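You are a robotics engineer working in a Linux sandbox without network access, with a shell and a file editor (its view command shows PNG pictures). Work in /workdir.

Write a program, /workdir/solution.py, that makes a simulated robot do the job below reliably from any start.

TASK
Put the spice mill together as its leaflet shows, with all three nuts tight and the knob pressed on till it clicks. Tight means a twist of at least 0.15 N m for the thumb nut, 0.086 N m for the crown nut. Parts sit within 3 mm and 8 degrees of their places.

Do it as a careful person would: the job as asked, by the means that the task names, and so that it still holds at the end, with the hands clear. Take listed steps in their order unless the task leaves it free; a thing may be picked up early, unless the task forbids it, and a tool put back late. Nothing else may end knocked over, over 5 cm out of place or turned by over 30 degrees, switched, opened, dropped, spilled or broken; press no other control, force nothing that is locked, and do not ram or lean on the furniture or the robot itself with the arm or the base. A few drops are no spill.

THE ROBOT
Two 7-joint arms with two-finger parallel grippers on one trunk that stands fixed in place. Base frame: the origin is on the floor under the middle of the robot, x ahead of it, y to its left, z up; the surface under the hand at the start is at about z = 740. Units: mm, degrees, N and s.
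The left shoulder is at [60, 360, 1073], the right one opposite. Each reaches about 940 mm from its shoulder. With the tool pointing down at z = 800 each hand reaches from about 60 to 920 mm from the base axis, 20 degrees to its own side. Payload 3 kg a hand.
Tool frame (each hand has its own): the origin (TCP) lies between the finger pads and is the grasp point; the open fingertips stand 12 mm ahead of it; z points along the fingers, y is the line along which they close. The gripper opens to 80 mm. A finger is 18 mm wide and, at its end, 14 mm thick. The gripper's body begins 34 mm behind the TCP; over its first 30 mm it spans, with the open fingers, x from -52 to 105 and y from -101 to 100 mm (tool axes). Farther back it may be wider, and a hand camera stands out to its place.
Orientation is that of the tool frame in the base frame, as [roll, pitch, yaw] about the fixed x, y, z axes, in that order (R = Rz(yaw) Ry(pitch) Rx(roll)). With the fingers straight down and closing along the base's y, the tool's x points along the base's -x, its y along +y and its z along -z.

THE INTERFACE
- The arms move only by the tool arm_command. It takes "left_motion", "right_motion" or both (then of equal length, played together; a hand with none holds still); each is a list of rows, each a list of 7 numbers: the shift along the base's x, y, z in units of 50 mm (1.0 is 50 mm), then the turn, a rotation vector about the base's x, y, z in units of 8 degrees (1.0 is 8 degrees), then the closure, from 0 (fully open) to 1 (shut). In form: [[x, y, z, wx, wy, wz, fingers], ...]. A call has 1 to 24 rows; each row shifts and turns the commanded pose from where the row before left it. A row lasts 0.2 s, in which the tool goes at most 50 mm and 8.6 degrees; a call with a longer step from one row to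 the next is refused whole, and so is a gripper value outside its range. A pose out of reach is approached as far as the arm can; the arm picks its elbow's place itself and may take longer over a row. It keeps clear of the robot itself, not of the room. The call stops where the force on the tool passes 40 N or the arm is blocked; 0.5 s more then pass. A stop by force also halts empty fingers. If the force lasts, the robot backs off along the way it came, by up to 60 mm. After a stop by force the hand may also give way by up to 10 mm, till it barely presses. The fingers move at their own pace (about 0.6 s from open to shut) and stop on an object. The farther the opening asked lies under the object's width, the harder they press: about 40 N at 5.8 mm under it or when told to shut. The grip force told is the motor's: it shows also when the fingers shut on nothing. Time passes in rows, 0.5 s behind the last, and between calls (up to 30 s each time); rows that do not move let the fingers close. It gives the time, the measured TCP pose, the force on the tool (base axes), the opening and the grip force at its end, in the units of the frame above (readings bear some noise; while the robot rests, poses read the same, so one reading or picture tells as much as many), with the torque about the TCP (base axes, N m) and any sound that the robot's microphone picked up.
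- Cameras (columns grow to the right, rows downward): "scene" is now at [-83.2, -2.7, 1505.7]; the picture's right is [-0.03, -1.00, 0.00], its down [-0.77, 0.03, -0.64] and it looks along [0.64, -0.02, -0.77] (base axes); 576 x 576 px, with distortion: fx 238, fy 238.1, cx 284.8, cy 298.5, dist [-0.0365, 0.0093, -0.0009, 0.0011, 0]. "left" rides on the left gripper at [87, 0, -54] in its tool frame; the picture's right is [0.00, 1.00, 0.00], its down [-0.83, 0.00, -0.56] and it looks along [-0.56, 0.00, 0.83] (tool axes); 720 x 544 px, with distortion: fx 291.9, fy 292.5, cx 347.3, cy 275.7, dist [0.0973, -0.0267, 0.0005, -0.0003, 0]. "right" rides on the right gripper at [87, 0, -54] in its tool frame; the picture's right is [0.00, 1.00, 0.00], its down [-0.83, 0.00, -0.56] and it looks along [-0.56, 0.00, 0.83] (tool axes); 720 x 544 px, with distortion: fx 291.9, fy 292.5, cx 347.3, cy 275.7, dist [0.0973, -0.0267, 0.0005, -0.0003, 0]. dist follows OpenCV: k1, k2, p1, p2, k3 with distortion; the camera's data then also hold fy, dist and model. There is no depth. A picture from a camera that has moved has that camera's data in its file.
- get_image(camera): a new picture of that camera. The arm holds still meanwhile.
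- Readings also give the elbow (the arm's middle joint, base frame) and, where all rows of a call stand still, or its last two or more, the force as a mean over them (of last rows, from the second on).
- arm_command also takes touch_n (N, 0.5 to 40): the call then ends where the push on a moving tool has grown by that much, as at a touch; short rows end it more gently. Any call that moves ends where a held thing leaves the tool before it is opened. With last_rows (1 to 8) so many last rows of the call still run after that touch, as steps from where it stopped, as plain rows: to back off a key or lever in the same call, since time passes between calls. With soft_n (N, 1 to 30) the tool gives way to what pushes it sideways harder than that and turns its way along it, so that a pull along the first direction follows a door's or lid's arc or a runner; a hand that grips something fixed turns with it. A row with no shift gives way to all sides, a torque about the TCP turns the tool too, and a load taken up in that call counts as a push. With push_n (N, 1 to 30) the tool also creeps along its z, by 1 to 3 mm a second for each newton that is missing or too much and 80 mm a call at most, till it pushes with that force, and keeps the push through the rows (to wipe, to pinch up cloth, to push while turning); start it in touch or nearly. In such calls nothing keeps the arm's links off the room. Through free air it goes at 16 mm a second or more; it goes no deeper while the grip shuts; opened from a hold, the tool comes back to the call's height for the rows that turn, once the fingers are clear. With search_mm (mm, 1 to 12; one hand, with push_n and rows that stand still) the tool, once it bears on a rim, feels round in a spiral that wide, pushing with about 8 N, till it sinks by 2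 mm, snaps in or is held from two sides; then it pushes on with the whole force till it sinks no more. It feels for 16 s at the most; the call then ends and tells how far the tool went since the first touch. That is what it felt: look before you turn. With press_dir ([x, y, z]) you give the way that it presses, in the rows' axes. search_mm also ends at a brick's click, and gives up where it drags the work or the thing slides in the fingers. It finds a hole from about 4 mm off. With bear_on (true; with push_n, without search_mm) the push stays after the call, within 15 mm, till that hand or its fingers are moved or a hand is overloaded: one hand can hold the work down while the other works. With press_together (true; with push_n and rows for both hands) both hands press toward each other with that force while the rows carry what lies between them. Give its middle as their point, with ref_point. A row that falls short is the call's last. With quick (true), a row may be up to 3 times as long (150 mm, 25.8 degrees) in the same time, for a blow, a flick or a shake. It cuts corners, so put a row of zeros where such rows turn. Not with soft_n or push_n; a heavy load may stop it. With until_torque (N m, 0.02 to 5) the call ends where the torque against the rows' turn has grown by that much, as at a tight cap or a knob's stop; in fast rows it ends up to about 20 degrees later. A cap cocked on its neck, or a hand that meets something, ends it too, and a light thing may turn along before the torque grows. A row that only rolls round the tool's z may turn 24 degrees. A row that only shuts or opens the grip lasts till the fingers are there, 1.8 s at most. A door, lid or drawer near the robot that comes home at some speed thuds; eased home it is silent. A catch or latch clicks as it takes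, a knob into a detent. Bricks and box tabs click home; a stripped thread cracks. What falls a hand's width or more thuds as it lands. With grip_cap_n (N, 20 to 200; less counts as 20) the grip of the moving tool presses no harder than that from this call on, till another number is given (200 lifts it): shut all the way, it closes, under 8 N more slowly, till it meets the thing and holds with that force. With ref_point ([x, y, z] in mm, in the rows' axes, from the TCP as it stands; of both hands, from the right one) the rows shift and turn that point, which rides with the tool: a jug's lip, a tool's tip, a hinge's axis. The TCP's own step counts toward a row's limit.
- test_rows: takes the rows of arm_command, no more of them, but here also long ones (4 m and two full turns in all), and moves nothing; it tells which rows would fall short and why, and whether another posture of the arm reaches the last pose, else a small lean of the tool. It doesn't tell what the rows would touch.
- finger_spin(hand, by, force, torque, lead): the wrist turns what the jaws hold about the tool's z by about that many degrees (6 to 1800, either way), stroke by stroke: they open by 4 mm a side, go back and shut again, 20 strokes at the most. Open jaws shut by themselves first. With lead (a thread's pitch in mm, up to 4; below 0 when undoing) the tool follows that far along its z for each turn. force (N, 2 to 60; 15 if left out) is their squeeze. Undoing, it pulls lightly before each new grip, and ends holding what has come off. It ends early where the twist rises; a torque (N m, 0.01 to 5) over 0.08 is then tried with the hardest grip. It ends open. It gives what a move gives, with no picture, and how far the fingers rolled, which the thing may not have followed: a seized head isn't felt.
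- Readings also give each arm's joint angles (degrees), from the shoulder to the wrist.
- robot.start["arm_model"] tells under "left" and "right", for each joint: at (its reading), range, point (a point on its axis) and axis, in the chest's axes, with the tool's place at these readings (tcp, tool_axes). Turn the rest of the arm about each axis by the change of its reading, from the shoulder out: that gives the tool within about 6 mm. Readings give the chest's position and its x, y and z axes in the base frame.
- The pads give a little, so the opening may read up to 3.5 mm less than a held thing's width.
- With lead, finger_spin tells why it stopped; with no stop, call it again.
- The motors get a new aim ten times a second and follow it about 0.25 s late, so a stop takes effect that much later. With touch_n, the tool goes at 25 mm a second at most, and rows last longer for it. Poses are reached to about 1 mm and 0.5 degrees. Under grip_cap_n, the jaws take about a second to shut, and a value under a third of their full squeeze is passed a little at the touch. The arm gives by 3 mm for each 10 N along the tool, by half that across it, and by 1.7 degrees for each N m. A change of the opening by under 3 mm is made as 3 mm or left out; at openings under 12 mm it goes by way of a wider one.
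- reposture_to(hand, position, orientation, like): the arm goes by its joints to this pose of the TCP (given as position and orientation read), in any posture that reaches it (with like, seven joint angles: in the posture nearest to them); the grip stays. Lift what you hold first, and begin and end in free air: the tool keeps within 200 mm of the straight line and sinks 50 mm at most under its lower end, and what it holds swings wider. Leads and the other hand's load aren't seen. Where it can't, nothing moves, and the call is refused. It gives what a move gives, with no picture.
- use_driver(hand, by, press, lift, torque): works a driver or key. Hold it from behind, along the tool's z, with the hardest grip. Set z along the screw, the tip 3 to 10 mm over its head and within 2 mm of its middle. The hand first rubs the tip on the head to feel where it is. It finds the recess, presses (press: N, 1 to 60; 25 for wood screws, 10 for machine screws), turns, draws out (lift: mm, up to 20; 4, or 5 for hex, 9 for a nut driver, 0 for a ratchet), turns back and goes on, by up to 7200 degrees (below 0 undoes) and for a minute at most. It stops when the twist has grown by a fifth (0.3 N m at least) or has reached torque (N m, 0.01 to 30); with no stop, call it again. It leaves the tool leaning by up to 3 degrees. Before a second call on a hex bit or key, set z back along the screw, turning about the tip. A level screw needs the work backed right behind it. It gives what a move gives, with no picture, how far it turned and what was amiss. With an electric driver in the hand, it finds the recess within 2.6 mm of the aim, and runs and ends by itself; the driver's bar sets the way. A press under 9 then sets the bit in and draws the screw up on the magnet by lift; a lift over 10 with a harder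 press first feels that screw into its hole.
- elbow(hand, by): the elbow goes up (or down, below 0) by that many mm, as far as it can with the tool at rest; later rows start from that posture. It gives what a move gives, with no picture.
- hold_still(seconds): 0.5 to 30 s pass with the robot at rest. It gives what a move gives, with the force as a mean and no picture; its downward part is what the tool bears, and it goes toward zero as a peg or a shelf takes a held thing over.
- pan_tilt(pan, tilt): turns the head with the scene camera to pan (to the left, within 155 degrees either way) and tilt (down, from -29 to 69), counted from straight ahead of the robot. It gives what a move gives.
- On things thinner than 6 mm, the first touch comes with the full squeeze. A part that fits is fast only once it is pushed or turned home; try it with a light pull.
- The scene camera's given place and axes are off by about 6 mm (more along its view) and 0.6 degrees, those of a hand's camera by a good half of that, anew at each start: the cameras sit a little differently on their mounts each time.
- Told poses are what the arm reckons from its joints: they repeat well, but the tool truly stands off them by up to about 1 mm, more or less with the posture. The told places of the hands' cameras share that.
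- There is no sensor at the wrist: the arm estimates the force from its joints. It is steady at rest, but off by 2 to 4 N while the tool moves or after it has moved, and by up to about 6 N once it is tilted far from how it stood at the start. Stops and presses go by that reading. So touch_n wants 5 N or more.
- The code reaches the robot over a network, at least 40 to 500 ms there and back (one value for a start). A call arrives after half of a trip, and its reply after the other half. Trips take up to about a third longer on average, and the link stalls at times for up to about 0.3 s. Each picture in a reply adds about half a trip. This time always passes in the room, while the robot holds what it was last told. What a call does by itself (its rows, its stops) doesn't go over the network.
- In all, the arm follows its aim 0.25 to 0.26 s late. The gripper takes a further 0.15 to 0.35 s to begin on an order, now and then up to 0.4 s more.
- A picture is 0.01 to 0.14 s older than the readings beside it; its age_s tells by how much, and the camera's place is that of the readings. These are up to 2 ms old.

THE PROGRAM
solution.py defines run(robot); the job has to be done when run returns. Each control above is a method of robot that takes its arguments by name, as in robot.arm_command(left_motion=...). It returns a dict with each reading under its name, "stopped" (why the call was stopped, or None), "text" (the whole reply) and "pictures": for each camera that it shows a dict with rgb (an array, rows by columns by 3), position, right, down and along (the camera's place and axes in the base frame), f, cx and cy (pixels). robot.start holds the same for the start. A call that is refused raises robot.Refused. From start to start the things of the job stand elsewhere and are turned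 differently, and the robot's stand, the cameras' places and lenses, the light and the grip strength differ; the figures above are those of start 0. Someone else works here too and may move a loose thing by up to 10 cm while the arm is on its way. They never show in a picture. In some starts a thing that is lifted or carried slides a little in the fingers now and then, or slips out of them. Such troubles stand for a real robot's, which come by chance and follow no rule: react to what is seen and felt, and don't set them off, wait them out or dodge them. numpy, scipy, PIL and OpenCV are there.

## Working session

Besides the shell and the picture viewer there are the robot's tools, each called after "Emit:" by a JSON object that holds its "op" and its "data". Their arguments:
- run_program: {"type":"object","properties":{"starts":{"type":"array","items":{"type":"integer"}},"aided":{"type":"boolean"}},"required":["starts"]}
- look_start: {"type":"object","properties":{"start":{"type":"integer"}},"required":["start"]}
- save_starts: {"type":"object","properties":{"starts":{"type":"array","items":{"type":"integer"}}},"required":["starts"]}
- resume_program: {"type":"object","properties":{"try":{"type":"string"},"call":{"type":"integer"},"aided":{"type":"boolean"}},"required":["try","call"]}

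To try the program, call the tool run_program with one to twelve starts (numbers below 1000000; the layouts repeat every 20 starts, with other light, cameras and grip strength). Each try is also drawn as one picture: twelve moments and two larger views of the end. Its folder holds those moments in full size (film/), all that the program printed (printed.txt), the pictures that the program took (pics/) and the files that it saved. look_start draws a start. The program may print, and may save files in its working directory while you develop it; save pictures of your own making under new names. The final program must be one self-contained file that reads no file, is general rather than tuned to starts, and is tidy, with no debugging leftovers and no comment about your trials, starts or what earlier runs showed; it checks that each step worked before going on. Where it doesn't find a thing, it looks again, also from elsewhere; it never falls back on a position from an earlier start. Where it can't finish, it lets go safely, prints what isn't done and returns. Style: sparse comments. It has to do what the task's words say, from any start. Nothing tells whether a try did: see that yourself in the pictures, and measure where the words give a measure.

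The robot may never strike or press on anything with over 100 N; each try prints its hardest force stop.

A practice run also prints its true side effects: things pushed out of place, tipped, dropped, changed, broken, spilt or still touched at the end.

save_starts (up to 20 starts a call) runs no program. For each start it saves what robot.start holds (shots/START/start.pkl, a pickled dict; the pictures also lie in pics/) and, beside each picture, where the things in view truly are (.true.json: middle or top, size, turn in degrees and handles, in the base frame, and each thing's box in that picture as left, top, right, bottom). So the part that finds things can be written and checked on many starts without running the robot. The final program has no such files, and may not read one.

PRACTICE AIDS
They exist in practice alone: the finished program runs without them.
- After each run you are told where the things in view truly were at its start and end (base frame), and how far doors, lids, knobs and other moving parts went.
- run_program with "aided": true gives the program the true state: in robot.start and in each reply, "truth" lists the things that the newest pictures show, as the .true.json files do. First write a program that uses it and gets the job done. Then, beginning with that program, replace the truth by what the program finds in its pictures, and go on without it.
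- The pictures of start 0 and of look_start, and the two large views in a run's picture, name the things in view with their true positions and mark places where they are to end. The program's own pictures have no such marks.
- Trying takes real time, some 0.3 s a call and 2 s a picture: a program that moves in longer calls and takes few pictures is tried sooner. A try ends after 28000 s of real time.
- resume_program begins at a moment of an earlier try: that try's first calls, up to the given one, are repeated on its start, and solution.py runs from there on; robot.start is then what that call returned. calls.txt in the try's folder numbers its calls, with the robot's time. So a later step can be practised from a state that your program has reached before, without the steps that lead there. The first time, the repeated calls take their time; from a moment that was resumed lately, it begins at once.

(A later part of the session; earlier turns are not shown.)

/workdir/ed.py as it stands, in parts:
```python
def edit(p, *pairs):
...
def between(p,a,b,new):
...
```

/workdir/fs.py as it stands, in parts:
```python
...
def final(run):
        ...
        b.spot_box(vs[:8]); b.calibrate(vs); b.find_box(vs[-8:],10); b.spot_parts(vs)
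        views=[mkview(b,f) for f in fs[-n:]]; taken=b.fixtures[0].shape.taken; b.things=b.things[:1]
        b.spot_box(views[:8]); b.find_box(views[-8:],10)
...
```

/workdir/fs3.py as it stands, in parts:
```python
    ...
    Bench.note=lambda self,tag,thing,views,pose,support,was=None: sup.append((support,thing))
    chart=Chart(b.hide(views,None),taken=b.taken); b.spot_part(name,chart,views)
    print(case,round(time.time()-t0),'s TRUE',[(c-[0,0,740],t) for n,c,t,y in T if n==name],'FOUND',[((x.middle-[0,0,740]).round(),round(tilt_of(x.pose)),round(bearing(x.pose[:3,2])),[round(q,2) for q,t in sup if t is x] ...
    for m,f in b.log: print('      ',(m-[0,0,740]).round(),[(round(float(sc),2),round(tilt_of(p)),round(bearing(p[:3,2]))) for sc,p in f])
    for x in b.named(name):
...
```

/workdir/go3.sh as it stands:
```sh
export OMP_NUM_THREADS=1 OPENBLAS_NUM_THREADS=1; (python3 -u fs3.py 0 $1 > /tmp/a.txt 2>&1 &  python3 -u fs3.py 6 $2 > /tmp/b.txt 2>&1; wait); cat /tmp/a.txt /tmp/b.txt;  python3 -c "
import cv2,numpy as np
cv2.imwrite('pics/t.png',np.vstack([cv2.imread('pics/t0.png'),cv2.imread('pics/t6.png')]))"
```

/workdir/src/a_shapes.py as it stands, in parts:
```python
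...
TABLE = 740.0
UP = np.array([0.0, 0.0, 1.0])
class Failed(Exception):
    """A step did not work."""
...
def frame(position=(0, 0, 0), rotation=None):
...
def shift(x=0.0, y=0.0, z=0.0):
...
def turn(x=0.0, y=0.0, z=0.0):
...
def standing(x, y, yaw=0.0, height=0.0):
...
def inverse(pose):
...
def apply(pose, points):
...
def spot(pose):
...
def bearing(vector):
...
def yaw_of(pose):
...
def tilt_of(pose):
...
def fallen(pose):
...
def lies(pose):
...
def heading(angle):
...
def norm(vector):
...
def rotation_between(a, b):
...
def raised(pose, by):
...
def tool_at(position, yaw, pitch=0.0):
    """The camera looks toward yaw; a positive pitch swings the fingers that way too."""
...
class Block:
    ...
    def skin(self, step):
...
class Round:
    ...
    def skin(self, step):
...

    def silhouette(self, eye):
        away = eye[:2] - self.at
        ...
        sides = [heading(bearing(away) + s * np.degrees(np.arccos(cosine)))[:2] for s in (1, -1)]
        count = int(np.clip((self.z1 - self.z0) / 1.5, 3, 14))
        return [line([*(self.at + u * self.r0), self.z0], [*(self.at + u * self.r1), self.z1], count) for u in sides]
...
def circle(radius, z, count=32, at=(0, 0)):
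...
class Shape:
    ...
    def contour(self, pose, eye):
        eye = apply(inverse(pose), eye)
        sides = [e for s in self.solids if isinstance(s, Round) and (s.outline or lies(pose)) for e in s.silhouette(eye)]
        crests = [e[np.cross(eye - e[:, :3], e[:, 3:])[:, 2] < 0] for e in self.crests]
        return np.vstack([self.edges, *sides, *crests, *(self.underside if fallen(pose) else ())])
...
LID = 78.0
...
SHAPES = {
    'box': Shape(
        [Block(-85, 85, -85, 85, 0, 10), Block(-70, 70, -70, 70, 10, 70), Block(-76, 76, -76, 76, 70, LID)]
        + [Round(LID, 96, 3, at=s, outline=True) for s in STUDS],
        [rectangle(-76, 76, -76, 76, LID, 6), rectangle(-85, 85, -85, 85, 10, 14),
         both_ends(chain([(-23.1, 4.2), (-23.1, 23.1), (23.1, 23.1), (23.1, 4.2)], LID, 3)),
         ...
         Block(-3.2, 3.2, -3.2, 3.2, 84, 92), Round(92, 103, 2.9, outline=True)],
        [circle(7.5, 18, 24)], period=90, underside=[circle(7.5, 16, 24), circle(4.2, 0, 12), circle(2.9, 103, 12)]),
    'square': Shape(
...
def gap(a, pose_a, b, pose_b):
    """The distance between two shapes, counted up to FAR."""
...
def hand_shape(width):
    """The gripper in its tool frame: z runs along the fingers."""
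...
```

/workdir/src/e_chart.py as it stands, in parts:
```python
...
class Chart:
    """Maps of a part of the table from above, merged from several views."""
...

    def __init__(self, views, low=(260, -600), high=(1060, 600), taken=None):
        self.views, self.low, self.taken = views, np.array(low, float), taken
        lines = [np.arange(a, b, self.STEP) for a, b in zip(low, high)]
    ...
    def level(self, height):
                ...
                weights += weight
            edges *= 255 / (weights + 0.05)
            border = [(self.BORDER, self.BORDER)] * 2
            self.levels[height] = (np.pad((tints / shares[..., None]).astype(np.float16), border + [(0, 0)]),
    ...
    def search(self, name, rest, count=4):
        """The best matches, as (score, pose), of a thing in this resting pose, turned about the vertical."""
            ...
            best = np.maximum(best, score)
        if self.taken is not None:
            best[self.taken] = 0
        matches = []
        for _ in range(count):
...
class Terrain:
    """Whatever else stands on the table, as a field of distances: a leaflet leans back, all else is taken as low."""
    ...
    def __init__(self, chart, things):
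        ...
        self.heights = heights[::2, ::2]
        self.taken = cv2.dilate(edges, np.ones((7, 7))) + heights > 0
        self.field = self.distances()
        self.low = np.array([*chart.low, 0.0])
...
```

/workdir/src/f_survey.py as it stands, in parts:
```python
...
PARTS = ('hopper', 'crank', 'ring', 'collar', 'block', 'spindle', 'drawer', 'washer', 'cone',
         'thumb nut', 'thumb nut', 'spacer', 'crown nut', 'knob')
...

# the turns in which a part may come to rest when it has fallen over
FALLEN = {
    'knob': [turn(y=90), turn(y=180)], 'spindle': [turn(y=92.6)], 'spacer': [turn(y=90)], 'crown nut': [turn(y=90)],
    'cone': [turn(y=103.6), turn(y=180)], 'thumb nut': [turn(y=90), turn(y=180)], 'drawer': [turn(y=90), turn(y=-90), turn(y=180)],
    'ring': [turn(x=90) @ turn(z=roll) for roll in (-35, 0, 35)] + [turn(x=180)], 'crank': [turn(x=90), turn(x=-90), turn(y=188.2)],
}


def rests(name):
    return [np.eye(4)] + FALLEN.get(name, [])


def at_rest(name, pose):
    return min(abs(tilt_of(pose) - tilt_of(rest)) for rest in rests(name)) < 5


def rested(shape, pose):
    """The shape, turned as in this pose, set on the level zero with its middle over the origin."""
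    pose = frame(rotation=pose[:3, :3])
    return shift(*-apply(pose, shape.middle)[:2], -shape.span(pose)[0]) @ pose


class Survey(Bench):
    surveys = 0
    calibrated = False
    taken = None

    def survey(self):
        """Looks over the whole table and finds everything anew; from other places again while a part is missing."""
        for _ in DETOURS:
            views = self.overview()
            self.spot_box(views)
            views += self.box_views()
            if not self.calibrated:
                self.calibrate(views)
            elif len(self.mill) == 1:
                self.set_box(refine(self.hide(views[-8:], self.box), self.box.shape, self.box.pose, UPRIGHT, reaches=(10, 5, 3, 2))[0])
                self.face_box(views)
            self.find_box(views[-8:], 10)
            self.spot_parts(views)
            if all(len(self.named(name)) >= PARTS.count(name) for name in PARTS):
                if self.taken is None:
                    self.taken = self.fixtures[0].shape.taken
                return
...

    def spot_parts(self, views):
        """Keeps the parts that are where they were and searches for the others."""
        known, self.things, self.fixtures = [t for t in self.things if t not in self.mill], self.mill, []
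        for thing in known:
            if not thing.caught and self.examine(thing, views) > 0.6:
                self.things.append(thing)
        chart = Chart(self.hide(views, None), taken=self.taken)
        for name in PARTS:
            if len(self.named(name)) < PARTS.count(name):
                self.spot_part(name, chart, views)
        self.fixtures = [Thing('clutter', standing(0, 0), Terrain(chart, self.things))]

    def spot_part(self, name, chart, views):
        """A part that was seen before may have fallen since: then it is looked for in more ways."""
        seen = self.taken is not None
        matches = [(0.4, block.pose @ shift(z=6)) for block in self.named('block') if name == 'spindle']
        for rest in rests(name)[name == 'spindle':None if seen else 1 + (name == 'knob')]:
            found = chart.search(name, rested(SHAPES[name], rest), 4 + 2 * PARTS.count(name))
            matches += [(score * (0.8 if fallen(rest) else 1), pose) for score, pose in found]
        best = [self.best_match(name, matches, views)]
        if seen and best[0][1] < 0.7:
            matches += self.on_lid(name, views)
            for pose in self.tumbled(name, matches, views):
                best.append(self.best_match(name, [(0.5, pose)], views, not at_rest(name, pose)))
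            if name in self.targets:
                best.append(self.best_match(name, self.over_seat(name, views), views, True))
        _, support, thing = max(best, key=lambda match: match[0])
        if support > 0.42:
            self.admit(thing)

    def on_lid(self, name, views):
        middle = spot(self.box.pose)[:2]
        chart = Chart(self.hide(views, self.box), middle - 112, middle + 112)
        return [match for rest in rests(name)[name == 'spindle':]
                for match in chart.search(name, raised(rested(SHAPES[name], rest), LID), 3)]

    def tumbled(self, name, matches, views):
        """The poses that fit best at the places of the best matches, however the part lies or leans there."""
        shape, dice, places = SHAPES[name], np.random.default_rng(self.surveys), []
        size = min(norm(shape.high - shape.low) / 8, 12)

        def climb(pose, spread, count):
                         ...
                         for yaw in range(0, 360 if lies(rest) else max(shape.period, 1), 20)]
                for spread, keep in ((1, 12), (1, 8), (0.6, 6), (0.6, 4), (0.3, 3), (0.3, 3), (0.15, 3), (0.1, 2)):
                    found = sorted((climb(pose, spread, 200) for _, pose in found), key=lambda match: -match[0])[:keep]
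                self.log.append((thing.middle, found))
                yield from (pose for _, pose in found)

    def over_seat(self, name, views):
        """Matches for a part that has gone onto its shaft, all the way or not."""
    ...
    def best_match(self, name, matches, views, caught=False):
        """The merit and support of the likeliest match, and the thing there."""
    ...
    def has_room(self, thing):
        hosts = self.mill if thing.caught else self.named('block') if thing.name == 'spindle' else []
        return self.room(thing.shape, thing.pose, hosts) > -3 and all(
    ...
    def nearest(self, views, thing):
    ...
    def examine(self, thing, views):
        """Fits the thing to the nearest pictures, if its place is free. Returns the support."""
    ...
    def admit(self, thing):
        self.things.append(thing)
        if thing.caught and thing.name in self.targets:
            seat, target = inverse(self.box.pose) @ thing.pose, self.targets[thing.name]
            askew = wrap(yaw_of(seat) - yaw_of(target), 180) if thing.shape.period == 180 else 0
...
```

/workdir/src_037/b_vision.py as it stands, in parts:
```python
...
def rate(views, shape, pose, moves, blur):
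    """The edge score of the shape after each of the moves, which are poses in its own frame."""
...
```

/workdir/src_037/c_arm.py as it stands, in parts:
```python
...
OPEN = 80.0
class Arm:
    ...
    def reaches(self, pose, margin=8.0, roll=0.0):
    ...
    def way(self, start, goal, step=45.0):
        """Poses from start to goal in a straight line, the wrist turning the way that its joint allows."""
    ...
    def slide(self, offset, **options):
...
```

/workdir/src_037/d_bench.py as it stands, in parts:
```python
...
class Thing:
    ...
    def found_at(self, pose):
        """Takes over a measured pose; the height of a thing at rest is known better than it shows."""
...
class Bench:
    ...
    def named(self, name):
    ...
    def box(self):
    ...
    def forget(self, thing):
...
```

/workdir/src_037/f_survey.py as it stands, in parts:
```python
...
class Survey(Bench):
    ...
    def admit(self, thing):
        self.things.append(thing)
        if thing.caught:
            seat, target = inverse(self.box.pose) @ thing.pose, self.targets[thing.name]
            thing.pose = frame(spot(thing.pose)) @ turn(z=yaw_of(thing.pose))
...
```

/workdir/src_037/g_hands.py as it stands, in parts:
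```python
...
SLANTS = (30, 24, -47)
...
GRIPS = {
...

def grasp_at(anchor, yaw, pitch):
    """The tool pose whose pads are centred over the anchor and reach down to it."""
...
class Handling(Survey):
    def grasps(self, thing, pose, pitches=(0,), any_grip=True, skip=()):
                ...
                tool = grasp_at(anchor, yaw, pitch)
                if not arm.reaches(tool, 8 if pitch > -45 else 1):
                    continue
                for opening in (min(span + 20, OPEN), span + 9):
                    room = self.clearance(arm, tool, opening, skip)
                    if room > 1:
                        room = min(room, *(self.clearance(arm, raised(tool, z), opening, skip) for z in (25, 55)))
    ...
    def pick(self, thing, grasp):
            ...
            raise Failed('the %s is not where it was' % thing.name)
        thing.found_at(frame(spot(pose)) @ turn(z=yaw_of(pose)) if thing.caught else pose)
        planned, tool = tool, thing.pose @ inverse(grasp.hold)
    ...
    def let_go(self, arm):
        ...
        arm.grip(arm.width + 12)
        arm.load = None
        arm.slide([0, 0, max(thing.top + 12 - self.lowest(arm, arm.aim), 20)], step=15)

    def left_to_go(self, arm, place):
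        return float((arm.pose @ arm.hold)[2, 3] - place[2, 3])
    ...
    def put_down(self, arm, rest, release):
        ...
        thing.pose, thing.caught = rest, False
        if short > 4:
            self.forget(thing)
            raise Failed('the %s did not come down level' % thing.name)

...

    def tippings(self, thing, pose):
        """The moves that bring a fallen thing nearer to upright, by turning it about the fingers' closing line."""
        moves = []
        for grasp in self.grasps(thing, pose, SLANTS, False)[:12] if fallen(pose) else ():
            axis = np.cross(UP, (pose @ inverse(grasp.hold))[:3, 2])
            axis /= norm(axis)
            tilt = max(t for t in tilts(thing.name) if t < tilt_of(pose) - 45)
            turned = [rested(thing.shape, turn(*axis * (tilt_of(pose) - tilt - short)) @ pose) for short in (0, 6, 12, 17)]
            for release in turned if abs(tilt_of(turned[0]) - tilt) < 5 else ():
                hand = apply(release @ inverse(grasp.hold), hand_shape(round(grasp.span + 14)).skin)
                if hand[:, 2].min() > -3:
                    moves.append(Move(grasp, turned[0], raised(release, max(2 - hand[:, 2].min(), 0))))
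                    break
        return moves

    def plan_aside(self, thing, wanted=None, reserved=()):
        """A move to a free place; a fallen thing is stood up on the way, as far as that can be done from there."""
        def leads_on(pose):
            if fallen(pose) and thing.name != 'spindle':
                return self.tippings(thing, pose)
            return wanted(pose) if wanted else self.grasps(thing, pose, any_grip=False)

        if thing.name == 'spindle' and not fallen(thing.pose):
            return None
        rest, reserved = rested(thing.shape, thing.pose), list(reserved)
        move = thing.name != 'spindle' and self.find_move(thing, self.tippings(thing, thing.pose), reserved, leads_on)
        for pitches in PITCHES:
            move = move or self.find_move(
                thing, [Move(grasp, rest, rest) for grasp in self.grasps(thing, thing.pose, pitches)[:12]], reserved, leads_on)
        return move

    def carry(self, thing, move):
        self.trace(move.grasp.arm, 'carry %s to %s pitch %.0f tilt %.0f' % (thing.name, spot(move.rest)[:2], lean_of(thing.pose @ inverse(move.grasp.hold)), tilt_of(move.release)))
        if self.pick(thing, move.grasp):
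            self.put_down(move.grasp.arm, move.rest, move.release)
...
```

View /workdir/pics/t.png

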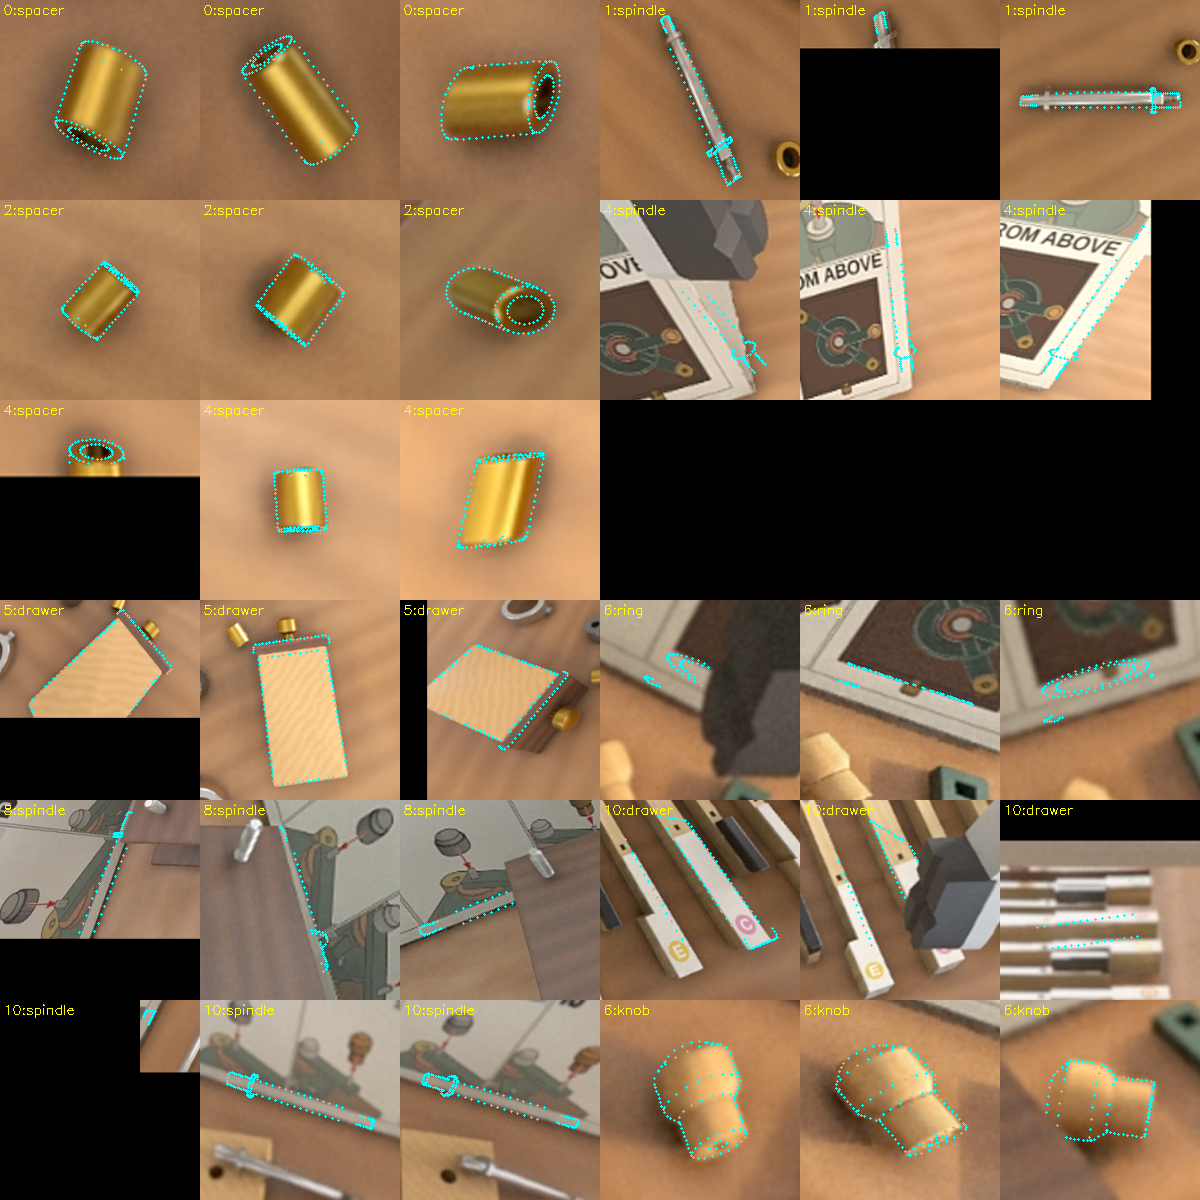

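```bash
cd /workdir; python3 - <<'E'
from ed import *
edit('e_chart.py',
 ("        if self.taken is not None:\n            best[self.taken] = 0\n",""),
 ("            edges *= 255 / (weights + 0.05)\n","            edges *= self.free * 255 / (weights + 0.05)\n"),
 ("high=(1060, 600), taken=None):\n        self.views, self.low, self.taken = views, np.array(low, float), taken","high=(1060, 600), free=1):\n        self.views, self.low, self.free = views, np.array(low, float), free"),
 ("        self.taken = cv2.dilate(edges, np.ones((7, 7))) + heights > 0\n","        self.free = 1 - cv2.dilate(edges | (heights > 0), np.ones((13, 13)))\n"),
)
edit('f_survey.py',
 ("    taken = None\n","    bare = None\n"),
 ("if self.taken is None:\n                    self.taken = self.fixtures[0].shape.taken","if self.bare is None:\n                    self.bare = self.fixtures[0].shape.free"),
 ("taken=self.taken)","free=1 if self.bare is None else self.bare)"),
 ("self.taken is not None","self.bare is not None"),
 ("""                    found = sorted((climb(pose, spread, 200) for _, pose in found), key=lambda match: -match[0])[:keep]
""","""                    found = sorted((climb(pose, spread, 200) for _, pose in found), key=lambda match: -match[0])
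                    found = [a for k, a in enumerate(found) if not any(alike(shape, a[1], b[1]) for b in found[:k])][:keep]
"""),
 ("((1, 12), (1, 8), (0.6, 6), (0.6, 4), (0.3, 3), (0.3, 3), (0.15, 3), (0.1, 2))","((1, 14), (1, 10), (0.6, 8), (0.6, 6), (0.3, 5), (0.3, 4), (0.15, 4), (0.1, 4))"),
 ("def rested(shape, pose):",'''def alike(shape, a, b):
    return all(a[:3, axis] @ b[:3, axis] > 0.85 for axis in ((0, 2) if shape.period == 360 else (2,)))


def rested(shape, pose):'''),
)
E
sed -i 's/b.fixtures\[0\].shape.taken/b.fixtures[0].shape.free/; s/b.taken/b.bare/' fs.py; sed -i 's/taken=b.taken/free=b.bare/' fs3.py
python3 - <<'E'
s=open('/workdir/fs3.py').read()
s=s.replace("[(round(float(sc),2),round(tilt_of(p)),round(bearing(p[:3,2]))) for sc,p in f])","[(round(float(sc),2),round(tilt_of(p)),round(bearing(p[:3,2])),[round(q,2) for q,t in sup if norm(t.middle-apply(p,t.shape.middle))<5 and alike(t.shape,t.pose,p)][-1:]) for sc,p in f])")
open('/workdir/fs3.py','w').write(s)
E
rm /tmp/mount_*; bash go3.sh "1:spindle 2:spindle 4:spindle 7:spindle 9:spindle 4:drawer" "5:drawer 6:ring 8:spindle 10:drawer 10:spindle 7:drawer"
```

```text
1:spindle 28 s TRUE [(array([476.,  38.,   6.]), 93)] FOUND [(array([476.,  39.,   6.]), 92, -119, [0.51], False)]
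       [518. 176.  57.] [(0.27, 89, 142, [0.34]), (0.24, 79, -77, []), (0.2, 9, 96, []), (0.18, 92, 4, [0.1])]
       [760.  39.  84.] [(0.22, 99, -83, [0.26]), (0.22, 91, 92, [0.31]), (0.21, 54, -3, [0.26]), (0.14, 123, 175, [0.28])]
       [474.  38.   6.] [(0.34, 90, 62, [0.48]), (0.32, 92, -118, [0.51]), (0.27, 25, 42, [0.22]), (0.22, 137, -126, [0.14])]
       [452.  -6.   6.] [(0.34, 89, 61, [0.48]), (0.31, 92, -119, [0.31]), (0.28, 34, -106, [0.3]), (0.18, 80, 153, [0.16])]
2:spindle 28 s TRUE [(array([720.,  96.,  84.]), 93)] FOUND [(array([ 951., -575.,   49.]), 21, 117, [0.45], True)]
       [716. 251.  57.] [(0.29, 23, 120, [0.37]), (0.2, 68, -103, []), (0.19, 81, -16, []), (0.18, 92, 171, [])]
       [720.  94.  84.] [(0.35, 89, 84, [0.42]), (0.33, 82, -95, [0.34]), (0.25, 58, 108, [0.27]), (0.23, 54, -139, [0.22])]
       [840.  56.  84.] [(0.24, 92, -90, [0.3]), (0.21, 61, -7, [0.27]), (0.21, 77, 102, [0.2]), (0.19, 116, 67, [0.28])]
       [ 964. -562.    6.] [(0.29, 94, -5, [0.34]), (0.25, 20, 117, [0.45]), (0.23, 93, -176, [0.26]), (0.15, 106, -63, [0.21])]
4:spindle 29 s TRUE [] FOUND [(array([808.,  87.,  18.]), 79, -105, [0.56], True)]
       [758.  72.  57.] [(0.39, 78, -105, [0.56]), (0.37, 107, 72, [0.32]), (0.36, 109, -59, []), (0.33, 62, 130, [0.3])]
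       [760. -42.   6.] [(0.38, 75, -108, [0.4]), (0.37, 80, 170, [0.49]), (0.36, 71, 114, [0.37]), (0.34, 108, 69, [0.36])]
       [ 932. -286.    6.] [(0.33, 34, -4, [0.46]), (0.28, 104, 162, [0.37]), (0.27, 84, -17, [0.35]), (0.26, 101, 70, [0.29])]
       [814. -52.   6.] [(0.39, 91, -89, [0.47]), (0.37, 83, 98, [0.42])]
7:spindle 35 s TRUE [] FOUND [(array([808., 181.,  14.]), 89, -91, [0.46], False)]
       [746. 182.  57.] [(0.35, 89, -91, [0.46]), (0.34, 94, 86, [0.44]), (0.33, 55, -127, [0.29]), (0.3, 46, 145, [0.41])]
       [647.  -1.  84.] [(0.39, 95, -120, [0.4]), (0.33, 89, 58, [0.3]), (0.27, 24, 81, [0.25]), (0.23, 82, -31, [0.21])]
       [767.  -7.  84.] [(0.25, 32, 162, [0.28]), (0.22, 93, 95, [0.28]), (0.21, 24, -7, [0.28]), (0.21, 104, -83, [0.28])]
       [ 514. -532.    6.] [(0.35, 99, -174, [0.45]), (0.3, 82, 5, [0.41]), (0.24, 109, -66, [0.23]), (0.22, 55, -89, [0.31])]
9:spindle 28 s TRUE [(array([688., 196.,   6.]), 93)] FOUND [(array([688., 196.,   7.]), 94, 130, [0.6], False)]
       [749. 216.  57.] [(0.26, 46, 153, [0.32]), (0.24, 83, 160, []), (0.23, 49, -78, []), (0.19, 127, 105, [0.24])]
       [688. 196.   6.] [(0.39, 89, -49, [0.42]), (0.38, 94, 130, [0.6]), (0.3, 51, -83, [0.27]), (0.22, 61, 49, [])]
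       [810.   4.  84.] [(0.27, 37, 161, [0.38]), (0.21, 78, 100, [0.25]), (0.2, 96, -84, [0.26]), (0.2, 107, -17, [0.27])]
       [810.  92.  84.] [(0.23, 93, 89, [0.29]), (0.21, 55, 2, [0.28]), (0.2, 93, -88, [0.24]), (0.19, 58, -137, [0.21])]
4:drawer 45 s TRUE [] FOUND [(array([ 523., -221.,   31.]), 90, -140, [0.66], False)]
       [ 524. -230.   20.] [(0.53, 90, -140, [0.66]), (0.46, 90, 42, [0.54]), (0.35, 90, 39, [0.42]), (0.33, 89, -140, [0.44])]
       [ 486. -130.   20.] [(0.18, 92, 179, []), (0.16, 123, -13, [0.17]), (0.16, 91, -179, [0.17]), (0.15, 179, 128, [])]
       [ 434. -200.   20.] [(0.21, 89, -148, [0.2]), (0.19, 93, -44, [0.21]), (0.19, 174, -18, []), (0.16, 81, 115, [])]
       [ 542. -170.   20.] [(0.19, 178, 99, [0.2]), (0.17, 86, 133, [0.16]), (0.15, 91, -48, []), (0.1, 143, 11, [])]
5:drawer 45 s TRUE [] FOUND [(array([485.,  -9.,  20.]), 1, 55, [0.64], False)]
       [504. -18.  20.] [(0.53, 1, 55, [0.64]), (0.5, 0, 68, [0.6]), (0.47, 178, -19, [0.54]), (0.35, 178, -141, [])]
       [530.   6.  32.] [(0.48, 2, 101, []), (0.47, 1, -11, [0.6]), (0.44, 178, -3, [0.54]), (0.32, 179, -12, [])]
       [582.  12.  32.] [(0.28, 115, -161, [0.21]), (0.25, 157, -4, []), (0.22, 80, 71, []), (0.2, 170, 163, [])]
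       [554. -94.  32.] [(0.25, 82, -112, [0.29]), (0.2, 160, -47, [0.22]), (0.17, 51, 160, [0.2]), (0.15, 98, 76, [0.12])]
6:ring 83 s TRUE [(array([508., 140.,  22.]), 90)] FOUND [(array([508., 140.,  22.]), 91, 161, [0.5], False)]
       [746. -86. 100.] [(0.28, 56, 1, [0.23]), (0.28, 124, 179, [0.27]), (0.21, 92, 77, [0.3]), (0.19, 72, -127, [0.31])]
       [746. -12. 100.] [(0.28, 124, 179, [0.3]), (0.27, 46, -1, [0.18]), (0.15, 89, 91, [0.23]), (0.14, 57, -117, [0.19])]
       [508. 140.  22.] [(0.29, 90, -20, [0.49]), (0.28, 91, 160, [0.5]), (0.17, 15, -43, []), (0.17, 132, 75, [])]
       [1012.  236.   22.] [(0.22, 99, -78, [0.21]), (0.2, 81, 101, []), (0.13, 109, 80, [0.22]), (0.12, 119, 17, [0.19])]
8:spindle 32 s TRUE [(array([646., 183.,  19.]), 108)] FOUND [(array([658., 189.,  13.]), 90, -177, [0.47], False)]
       [691. 217.  57.] [(0.25, 59, -61, [0.34]), (0.24, 90, 179, [0.47]), (0.23, 45, -137, []), (0.22, 102, 105, [0.23])]
       [769. -37.  84.] [(0.26, 52, -170, [0.28]), (0.22, 28, 142, [0.32]), (0.2, 98, 80, [0.29]), (0.18, 94, -94, [0.3])]
       [773.  11.  84.] [(0.21, 93, 89, [0.32]), (0.2, 58, -1, [0.31]), (0.2, 92, -93, [0.32]), (0.14, 102, 155, [0.25])]
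       [624. 188.   6.] [(0.32, 73, -7, [0.42]), (0.28, 109, 171, [0.47]), (0.26, 71, 124, []), (0.22, 49, -97, [])]
10:drawer 36 s TRUE [(array([572., -72.,  68.]), 53)] FOUND [(array([ 938., -593.,   48.]), 40, -1, [0.72], True)]
       [545.  14.  98.] [(0.21, 167, 91, [0.21]), (0.19, 174, 8, [0.19]), (0.18, 25, -86, [0.21]), (0.18, 103, -86, [0.23])]
       [603. -32.  98.] [(0.19, 26, 168, [0.18]), (0.17, 13, -90, [0.22]), (0.17, 39, 5, []), (0.15, 102, -80, [0.09])]
       [ 572. -108.   32.] [(0.42, 51, -86, [0.67]), (0.26, 21, -148, [0.31]), (0.23, 164, 0, [0.32]), (0.22, 165, 30, [0.29])]
       [ 934. -558.   20.] [(0.54, 38, 3, []), (0.54, 35, -3, [0.65]), (0.52, 38, -4, [0.67]), (0.51, 39, -3, [])]
10:spindle 26 s TRUE [(array([756., 148.,  20.]), 110)] FOUND [(array([817., 151.,  12.]), 91, -90, [0.48], False)]
       [742. 193.  57.] [(0.36, 91, -90, [0.48]), (0.28, 57, 126, [0.43]), (0.24, 93, 80, [0.25]), (0.21, 122, 173, [])]
       [762. 112.   6.] [(0.35, 83, -97, [0.46]), (0.3, 38, 137, [0.27]), (0.29, 68, 111, [0.35]), (0.29, 114, -65, [0.26])]
       [764. 148.   6.] [(0.32, 67, -114, [0.39]), (0.3, 37, 139, [0.27]), (0.3, 121, -57, [0.28]), (0.24, 97, 80, [0.25])]
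       [555.  58.  84.] [(0.24, 38, 146, [0.24]), (0.21, 22, -132, [0.27]), (0.18, 82, -178, [0.25]), (0.18, 86, 0, [0.18])]
7:drawer 42 s TRUE [] FOUND [(array([ 485., -121.,   32.]), 90, -157, [0.65], False)]
       [ 488. -118.   32.] [(0.42, 90, -157, [0.64]), (0.36, 89, 23, [0.44]), (0.29, 19, 21, [0.24]), (0.23, 22, 23, [0.25])]
       [ 524. -122.   32.] [(0.45, 89, -157, [0.64]), (0.35, 89, 22, [0.44]), (0.3, 29, -168, [0.37]), (0.29, 176, -76, [0.31])]
       [681. -41.  98.] [(0.2, 100, 68, []), (0.2, 164, 23, []), (0.18, 90, -87, [])]
       [ 564. -172.   20.] [(0.26, 86, -155, [0.26]), (0.2, 94, 26, [0.25]), (0.17, 179, 65, []), (0.15, 88, -89, [0.2])]
```

View /workdir/pics/t.png

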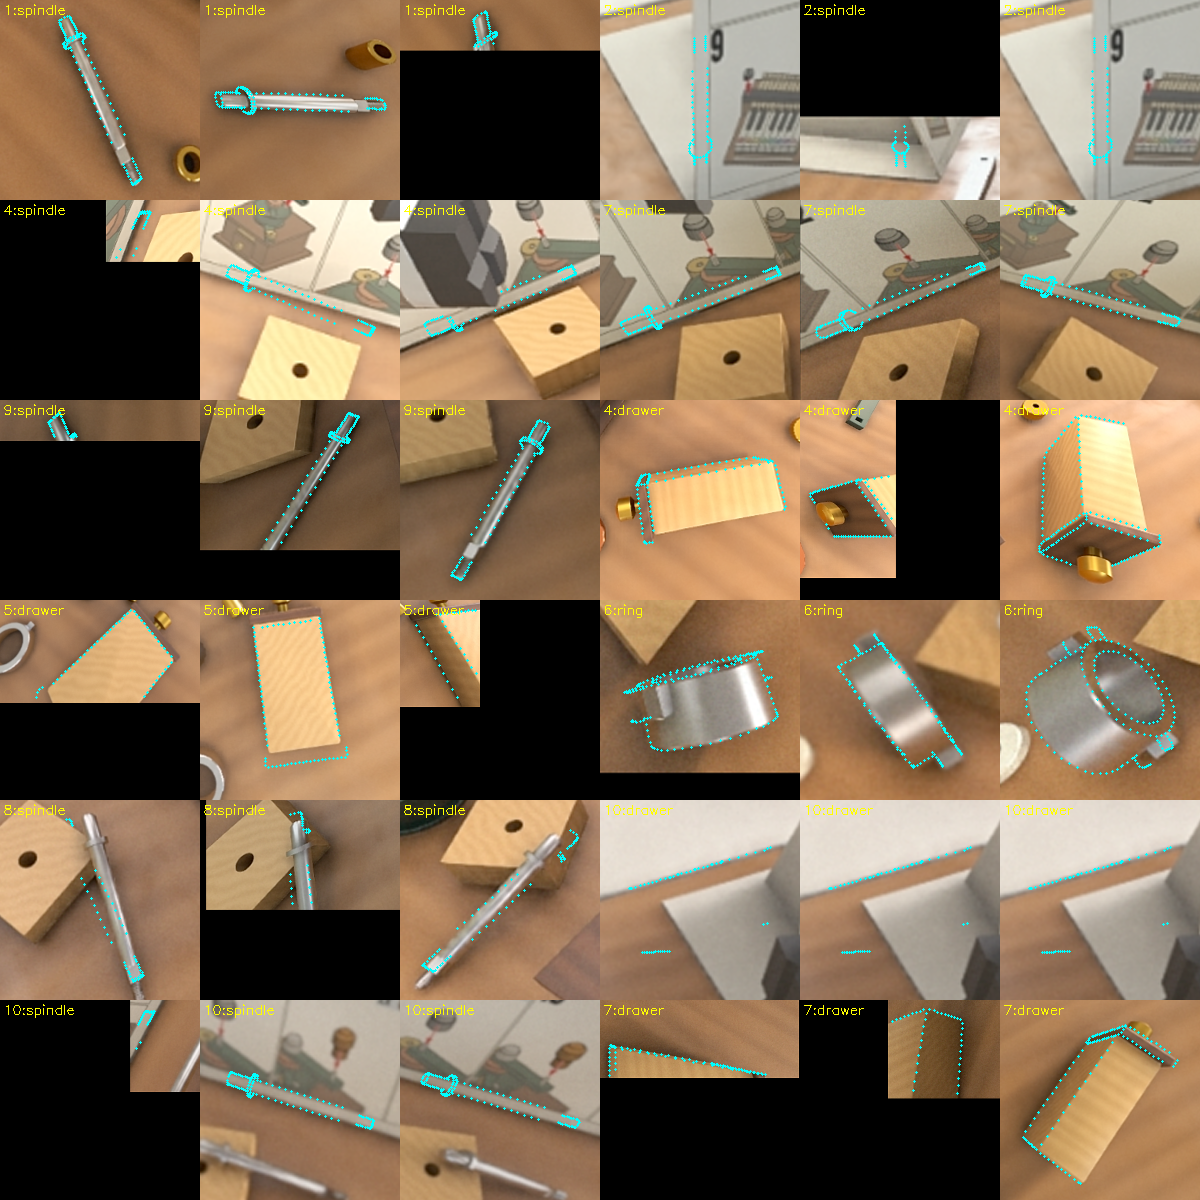

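```bash
cd /workdir; python3 - <<'E'
from ed import *
between('f_survey.py',"# the turns in which","class Survey",'''# the turns in which a part may come to rest when it has fallen over
FALLEN = {
    'knob': [turn(y=90), turn(y=76), turn(y=180)], 'cone': [turn(y=103.6), turn(y=180)], 'thumb nut': [turn(y=90), turn(y=180)],
    'spindle': [turn(y=92.6)], 'spacer': [turn(y=90)], 'crown nut': [turn(y=90)],
    'ring': [turn(x=90), turn(x=90) @ turn(z=35), turn(x=90) @ turn(z=-35), turn(x=180)],
    'drawer': [turn(y=90), turn(y=-90), turn(x=-90), turn(x=177.4)], 'crank': [turn(x=90), turn(x=-90), turn(y=-90), turn(y=188.2)],
}


def rests(name):
    return [np.eye(4)] + FALLEN.get(name, [])


def rested(shape, pose):
    """The shape, turned as in this pose, set on the level zero with its middle over the origin."""
    pose = frame(rotation=pose[:3, :3])
    return shift(*-apply(pose, shape.middle)[:2], -shape.span(pose)[0]) @ pose


def levelled(name, pose):
    """The part turned, as little as may be, from this pose into a rest on the level zero."""
    up, ups = pose[2, :3], [rest[2, :3] for rest in rests(name)]
    if SHAPES[name].period < 360:
        ups = [apply(turn(z=bearing(up) - bearing(other)), other) for other in ups]
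    correction = Rotation.align_vectors([up], [max(ups, key=lambda other: other @ up)])[0]
    return rested(SHAPES[name], pose @ frame(rotation=correction.as_matrix()))


def leans(name, pose):
    return norm(rotation_between(pose, levelled(name, pose))) > 6


def tumble(views, thing, floor):
    """The poses that fit best near the thing's place, however it lies or leans there, each with its edge score."""
    shape, dice = thing.shape, np.random.default_rng(0)
    size = min(norm(shape.high - shape.low) / 8, 12)

    def climb(pose, spread):
        noise = spread * dice.normal(size=(200, 5)) * np.linspace(0, 1.5, 200)[:, None]
        poses = np.tile(np.eye(4), (len(noise), 1, 1))
        poses[:, :3, :3] = Rotation.from_rotvec(12 * noise[:, :3], degrees=True).as_matrix() @ pose[:3, :3]
        poses[:, :2, 3] = apply(pose, shape.middle)[:2] + size * noise[:, 3:] - poses[:, :2, :3] @ shape.middle
        poses[:, 2, 3] = floor - (poses[:, 2, :3] @ shape.skin.T).min(1)
        poses = poses[np.linalg.norm((poses @ [*shape.middle, 1])[:, :2] - thing.middle[:2], axis=1) < 3.5 * size]
        scores = rate(views, shape, pose, inverse(pose) @ poses, 0.6 + 2.5 * spread)
        return scores.max(), poses[scores.argmax()]

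    def alike(a, b):
        return all(a[:3, axis] @ b[:3, axis] > 0.85 for axis in ((0, 2) if shape.period == 360 else (2,)))

    found = [(0, shift(*thing.middle[:2], floor) @ turn(z=yaw) @ rested(shape, rest)) for rest in rests(thing.name)
             for yaw in range(0, 360 if lies(rest) else max(shape.period, 1), 20)]
    for spread, keep in ((1, 16), (1, 12), (0.6, 10), (0.6, 8), (0.3, 6), (0.3, 5), (0.15, 5), (0.1, 5)):
        found = sorted((climb(pose, spread) for _, pose in found), key=lambda match: -match[0])
        found = [a for k, a in enumerate(found) if not any(alike(a[1], b[1]) for b in found[:k])][:keep]
    return found


''')
between('f_survey.py',"    def spot_parts(self","    def over_seat",'''    def spot_parts(self, views):
        """Keeps the parts that are where they were and searches for the others.
        Once all have been seen, only what was bare table then is searched, and a part may have fallen since."""
        known, self.things, self.fixtures = [t for t in self.things if t not in self.mill], self.mill, []
        for thing in known:
            if not thing.caught and self.examine(thing, views) > 0.6:
                self.things.append(thing)
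        later, doubts = self.bare is not None, []
        chart = Chart(self.hide(views, None), free=self.bare if later else 1)
        for name in PARTS:
            if len(self.named(name)) < PARTS.count(name):
                matches = self.on_table(name, chart, rests(name)[:None if later else 1 + (name == 'knob')])
                merit, support, thing = self.best_match(name, matches, views)
                if support < 0.7 and name in self.targets:
                    hung = self.best_match(name, self.over_seat(name, views), views, True)
                    merit, support, thing = max((merit, support, thing), hung, key=lambda match: match[0])
                thing = thing if support > 0.42 else None
                if thing:
                    self.admit(thing)
                if later and (not thing or not thing.caught and (support < 0.75 or fallen(thing.pose))):
                    doubts.append((name, thing, matches))
        self.fixtures = [Thing('clutter', standing(0, 0), Terrain(chart, self.things))]
        for name, thing, matches in doubts:
            self.look_closer(name, thing, matches + self.on_lid(name, views), views)
        if doubts:
            self.fixtures = [Thing('clutter', standing(0, 0), Terrain(chart, self.things))]

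    def on_table(self, name, chart, turns):
        matches = [(0.4, block.pose @ shift(z=6)) for block in self.named('block') if name == 'spindle']
        for rest in turns[name == 'spindle':]:
            found = chart.search(name, rested(SHAPES[name], rest), 4 + 2 * PARTS.count(name))
            matches += [(score * (0.8 if fallen(rest) else 1), pose) for score, pose in found]
        return matches

    def on_lid(self, name, views):
        middle = spot(self.box.pose)[:2]
        chart = Chart(self.hide(views, self.box), middle - 112, middle + 112)
        return [(0.6 * score, pose) for rest in rests(name)[name == 'spindle':]
                for score, pose in chart.search(name, raised(rested(SHAPES[name], rest), LID), 3)]

    def look_closer(self, name, guess, matches, views):
        """Looks from near at the likeliest places of a part that shows badly or seems to have fallen."""
        places = [Thing(name, pose) for _, pose in sorted(matches, key=lambda match: -match[0])]
        best, tried = (0.0, 0.0, None), []
        for place in [guess] * bool(guess) + places:
            if best[1] > 0.6 or len(tried) == 4:
                break
            arm = min(self.arms, key=lambda arm: norm(place.middle - arm.shoulder))
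            tool = tool_at(place.middle, bearing(place.middle - arm.shoulder))
            if any(norm(place.middle - other) < 25 for other in tried) or not arm.reaches(raised(tool, 100), -50):
                continue
            if place is guess or self.has_room(place):
                tried.append(place.middle)
                arm.opening = OPEN
                near = self.looks(arm, tool, (100, 130, 170), (100, 130, 170)) + views
                self.forget(guess)
                best = max(best, *self.poses_at(place, near), key=lambda match: match[0])
        if best[1] > 0.42:
            self.things.append(best[2])

    def poses_at(self, place, views):
        """The ways in which the part may be at this place, each with its merit and support."""
        name, floor = place.name, place.shape.span(place.pose)[0]
        views = self.nearest(views, place)[:3]
        for pose in [place.pose] + [pose for _, pose in tumble(views, place, floor)] * bool(views):
            thing = Thing(name, pose)
            thing.caught = leans(name, pose) and self.room(thing.shape, pose, self.fixtures) < 8
            if not thing.caught:
                thing.pose = shift(*thing.middle[:2], floor) @ levelled(name, pose)
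            support = self.examine(thing, views)
            yield support + rate(views, thing.shape, thing.pose, [np.eye(4)], 1.0)[0], support, thing

''')
edit('f_survey.py',
 ("        if thing.caught and thing.name in self.targets:\n","        if thing.caught:\n"),
 ("hosts = self.mill if thing.caught else self.named('block') if thing.name == 'spindle' else []",
  "hosts = self.mill * thing.caught + self.named('block') * (thing.name == 'spindle')"),
)
edit('a_shapes.py',("    def silhouette(self, eye):","    def silhouette(self, eye, most):"),("/ 1.5, 3, 14))","/ 1.5, 3, most))"),
 ("""        sides = [e for s in self.solids if isinstance(s, Round) and (s.outline or lies(pose)) for e in s.silhouette(eye)]
""","""        rounds = [s for s in self.solids if isinstance(s, Round) and (s.outline or lies(pose))]
        sides = [e for s in rounds for e in s.silhouette(eye, 36 if lies(pose) else 14)]
"""),
 ("underside=[circle(7.5, 16, 24), circle(4.2, 0, 12), circle(2.9, 103, 12)]),","underside=[circle(7.5, 16, 20), circle(4.2, 0, 10), circle(2.9, 103, 8), circle(4.5, 84, 10)]),"),
)
between('g_hands.py',"def grasp_at","Grasp = ",'''# a fallen part's grips: the point between the pads, its width there and its axis along which the fingers close, if it matters
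PINCHES = {
    'knob': [((0, 0, 27), 26, None), ((0, 0, 17), 34, 2)],
    'spindle': [((0, 0, 70), 9, None)],
    'spacer': [((0, 0, 14), 15.5, None), ((0, 0, 10), 20, 2)],
    'cone': [((0, 0, 13), 29.5, None), ((0, 0, 10), 20, 2)],
    'thumb nut': [((0, 0, 13.5), 24, None), ((0, 0, 7), 14, 2)],
    'crown nut': [((0, 0, 13.5), 22.8, None), ((0, 0, 9.5), 19, 2)],
    'ring': [((0, 0, 8), 16, 2), ((0, 0, 12), 44.6, 1)],
    'drawer': [((0, -4, 20), 64, 0), ((0, 50, 17.5), 35, 2), ((0, 85, 17.5), 35, 2), ((0, 50, 17.5), 58, 0)],
    'crank': [((62, 0, 4), 18, 1), ((30, 0, 4), 18, 1), ((36, 0, 4), 8, 2), ((12, 0, 4), 8, 2)],
}


def grasp_at(anchor, yaw, pitch):
    """The tool pose whose pads are centred over the anchor and reach down to it."""
    sine, cosine = np.sin(np.radians(pitch)), np.cos(np.radians(pitch))
    return anchor @ tool_at(-3.5 * sine * heading(yaw) + (12 * cosine + 8.5 * abs(sine)) * UP, yaw, pitch)


def grips_of(thing, pose):
    """The thing's grips at this pose: anchor, width and yaws."""
    if not fallen(pose):
        return [(pose @ shift(*point), span, yaws) for point, span, yaws in GRIPS[thing.name]]
    grips, (floor, top) = [], thing.shape.span(pose)
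    for point, span, axis in PINCHES.get(thing.name, ()):
        (x, y, z), way = apply(pose, point), pose[:3, 2 if axis is None else axis]
        tips = top - (12 if thing.shape.period else 20) if axis == 2 else z - 7
        anchor = shift(x, y, max(tips, floor + 1.5)) @ turn(z=bearing(way))
        if axis is None:
            grips.append((anchor, span, ALONG if lies(pose) else ALL_ROUND))
        elif abs(way[2]) < 0.4:
            grips.append((anchor @ turn(y=-np.degrees(np.arcsin(way[2]))), span, ACROSS))
    return grips


def setting_down(grasp, rest, releases, fall=4):
    """The move, if any, to the first of the releases at which the hand clears the table with no greater fall."""
    for release in releases:
        low = apply(release @ inverse(grasp.hold), hand_shape(round(grasp.span + 14)).skin)[:, 2].min()
        if low > 1 - fall:
            return [Move(grasp, rest, raised(release, max(1 - low, 0)))]
    return []


''')
edit('g_hands.py',
 ("""                if not arm.reaches(tool, 8 if pitch > -45 else 1):
                    continue
""","""                if not arm.reaches(tool, 8 if pitch > -45 else 1):
                    continue
                if fallen(pose) and gap(hand_shape(round(min(span + 20, OPEN))), tool, thing.shape, pose) < 1:
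                    continue
"""),
 ("thing.found_at(frame(spot(pose)) @ turn(z=yaw_of(pose)) if thing.caught else pose)",
  "hung = thing.caught and tilt_of(pose) < 14 and pose[2, 3] > TABLE + 40\n        thing.found_at(frame(spot(pose)) @ turn(z=yaw_of(pose)) if hung else pose)"),
 ("""        arm.load = None
        arm.slide([0, 0, max""","""        arm.load = None
        if abs(arm.aim[2, 1]) > 0.4:
            arm.move(arm.aim @ shift(z=-25), step=8)
        arm.slide([0, 0, max"""),
 ("""        if short > 4:
            self.forget(thing)
            raise Failed('the %s did not come down level' % thing.name)""","""        if short > 4 or leans(thing.name, rest) or norm(rotation_between(rest, release)) > 20:
            self.forget(thing)
            raise Failed('the %s did not come down level' % thing.name)"""),
)
between('g_hands.py',"    def tippings","    def carry",'''    def tippings(self, thing, pose):
        """The moves that bring a fallen thing nearer to upright: it is turned about the fingers' closing line
        or, held by its faces, rolled till it falls the rest of the way."""
        moves = []
        for grasp in self.grasps(thing, pose, (0, *SLANTS)) if fallen(pose) else ():
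            by_faces, along = abs(grasp.hold[1, 2]) > 0.7, (pose @ inverse(grasp.hold))[:3, 2]
            if by_faces != (along[2] < -0.92) or by_faces and not thing.shape.period or len(moves) >= 12:
                continue
            axis = np.cross(pose[:3, 2], UP) if by_faces else np.cross(UP, along)
            angle = min(tilt_of(pose) - tilt_of(rest) for rest in rests(thing.name) if tilt_of(rest) < tilt_of(pose) - 45)
            turned = [rested(thing.shape, turn(*axis / norm(axis) * (angle - short)) @ pose)
                      for short in ((0, 45, 55) if by_faces else (0, 6, 12, 17))]
            if not leans(thing.name, turned[0]) and tilt_of(turned[0]) < tilt_of(pose) - 45:
                steady = thing.name == 'crank' and fallen(turned[0])
                moves += setting_down(grasp, levelled(thing.name, turned[0]), turned[:1 if steady else None], 20 if by_faces else 5)
        return moves

    def plan_aside(self, thing, wanted=None, reserved=()):
        """A move to a free place; a fallen thing is stood up on the way, as far as that can be done from there."""
        def leads_on(pose):
            if fallen(pose) and thing.name != 'spindle':
                return self.tippings(thing, pose)
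            return wanted(pose) if wanted else self.grasps(thing, pose, any_grip=False)

        if thing.name == 'spindle' and not fallen(thing.pose):
            return None
        rest, reserved = levelled(thing.name, thing.pose), list(reserved)
        move = thing.name != 'spindle' and self.find_move(thing, self.tippings(thing, thing.pose), reserved, leads_on)
        for pitches in PITCHES:
            move = move or self.find_move(thing, [m for grasp in self.grasps(thing, thing.pose, pitches)[:12]
                                                  for m in setting_down(grasp, rest, [rest], 8)], reserved, leads_on)
        return move

''')
edit('g_hands.py',("leads_on)\n        for pitches","leads_on)\n        for pitches"))
E
cat t4.py | head -50
```

```text
# offline planning test: whole job with faked motions
from lib import *
import sys, layouts, resource
os.chdir('/tmp'); exec(open('/workdir/src/exlib.py').read()); os.chdir('/workdir')
class R:
    start=pickle.load(open('shots/1/start.pkl','rb')); Refused=Exception
def bench(s):
    b=Assembly(Counter(R))
    if os.path.exists(f'pics/bench{s+20}.pkl'):
        things,te=pickle.load(open(f'pics/bench{s+20}.pkl','rb')); b.fixtures=[terrain(te['heights'],te['low'])]
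    else:
        things=sorted(truths(layouts.layout(s)),key=lambda t:t[0]!='box')
    b.things=[Thing(n,p) for n,p in things]; b.said=[]
    def pick(t,g):
        tool=t.pose@inverse(g.hold); a=g.arm; a.load,a.hold,a.grasp=t,g.hold,g; b.said.append(f'{t.name[:4]}{a.side[0].upper()}{lean_of(tool):.0f}'.replace('L0','L').replace('R0','R')); return a
    def put(a,p,r): a.load.pose=p; a.load=None; b.said[-1]='('+b.said[-1]+')'
    def drag(full):
        path,a,g=b.box_grip(full); assert len(path)>1; b.said.append(f'{len(full)}/'); b.said.append(f'DRAG{len(path)}{a.side[0]}[{path[-1][0,3]:.0f},{path[-1][1,3]:.0f},{yaw_of(path[-1]):.0f}]'); b.paths.append(path); b.set_box(path[-1])
    b.pick,b.put_down,b.move_box=pick,put,drag; b.look_at_mill=lambda a,t,w=0:[]; b.paths=[]
    return b
def draw(b,im,col):
    px=lambda p:(int(220-p[1]*.44),int(330-(p[0]-280)*.44))
    for t in b.things:
        cv2.polylines(im,[cv2.convexHull(np.array([px(q) for q in apply(t.pose,t.shape.skin)]))],True,col,1)
    cv2.line(im,px(spot(b.box.pose)),px(apply(b.box.pose,(0,-208,0))),col,2)
    for path in b.paths: cv2.polylines(im,[np.array([px(spot(p)) for p in path])],False,(255,0,0),1)
ims=[]
for s in map(int,sys.argv[2:]):
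    b=bench(s); t0=time.time(); im=np.full((330,440,3),255,np.uint8); draw(b,im,(170,170,170))
    try:
        b.place_box(); draw(b,im,(0,0,200)); b.said.append(f'{time.time()-t0:.0f}s|')
        if sys.argv[1]=='box': raise Failed('')
        d=b.loose('drawer'); a=b.fetch(d,lambda g:all(b.seatings(g.arm,g.hold,d,DRAWER_WAY[o],72) for o in (0,-1)),[Thing('c',b.box.pose,CORRIDOR)]); a.load=None; d.seat=DRAWER_SEAT; b.set_box(b.box.pose)
        for n,seat,drop,ways in [('spindle',shift(z=48),0,None),('cone',shift(z=107),40.5,None),('ring',shift(z=99),29,None),('spacer',shift(z=99.5),13,None),('hopper',shift(z=78)@turn(z=-45),0,None)]+[('thumb nut',shift(*q,88),6.7,[(bearing(q)+180,50)]) for q in STUDS]+[('washer',shift(z=120),0,None),('collar',shift(z=125),0,None),('crank',shift(z=133.5),0,None),('crown nut',shift(z=145.7),4.4,None),('knob',shift(72,0,141),0,[(0,0),(180,0)])]:
            if not b.named(n) or all(t.seat is not None for t in b.named(n)): continue
            t=b.loose(n); a,st,_=b.bring(t,seat,ways); a.load=None; t.seat=raised(st,-drop); b.set_box(b.box.pose)
    except Failed as e: b.said.append('FAILED '+str(e))
    print(s,' '.join(b.said),f'{time.time()-t0:.0f}s {resource.getrusage(0).ru_maxrss>>10}MB',flush=True); cv2.putText(im,str(s),(5,20),0,.6,(0,0,255),2); ims.append(im)
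cv2.imwrite(f'pics/plan{sys.argv[1]}.png',sheet(ims,4))
```

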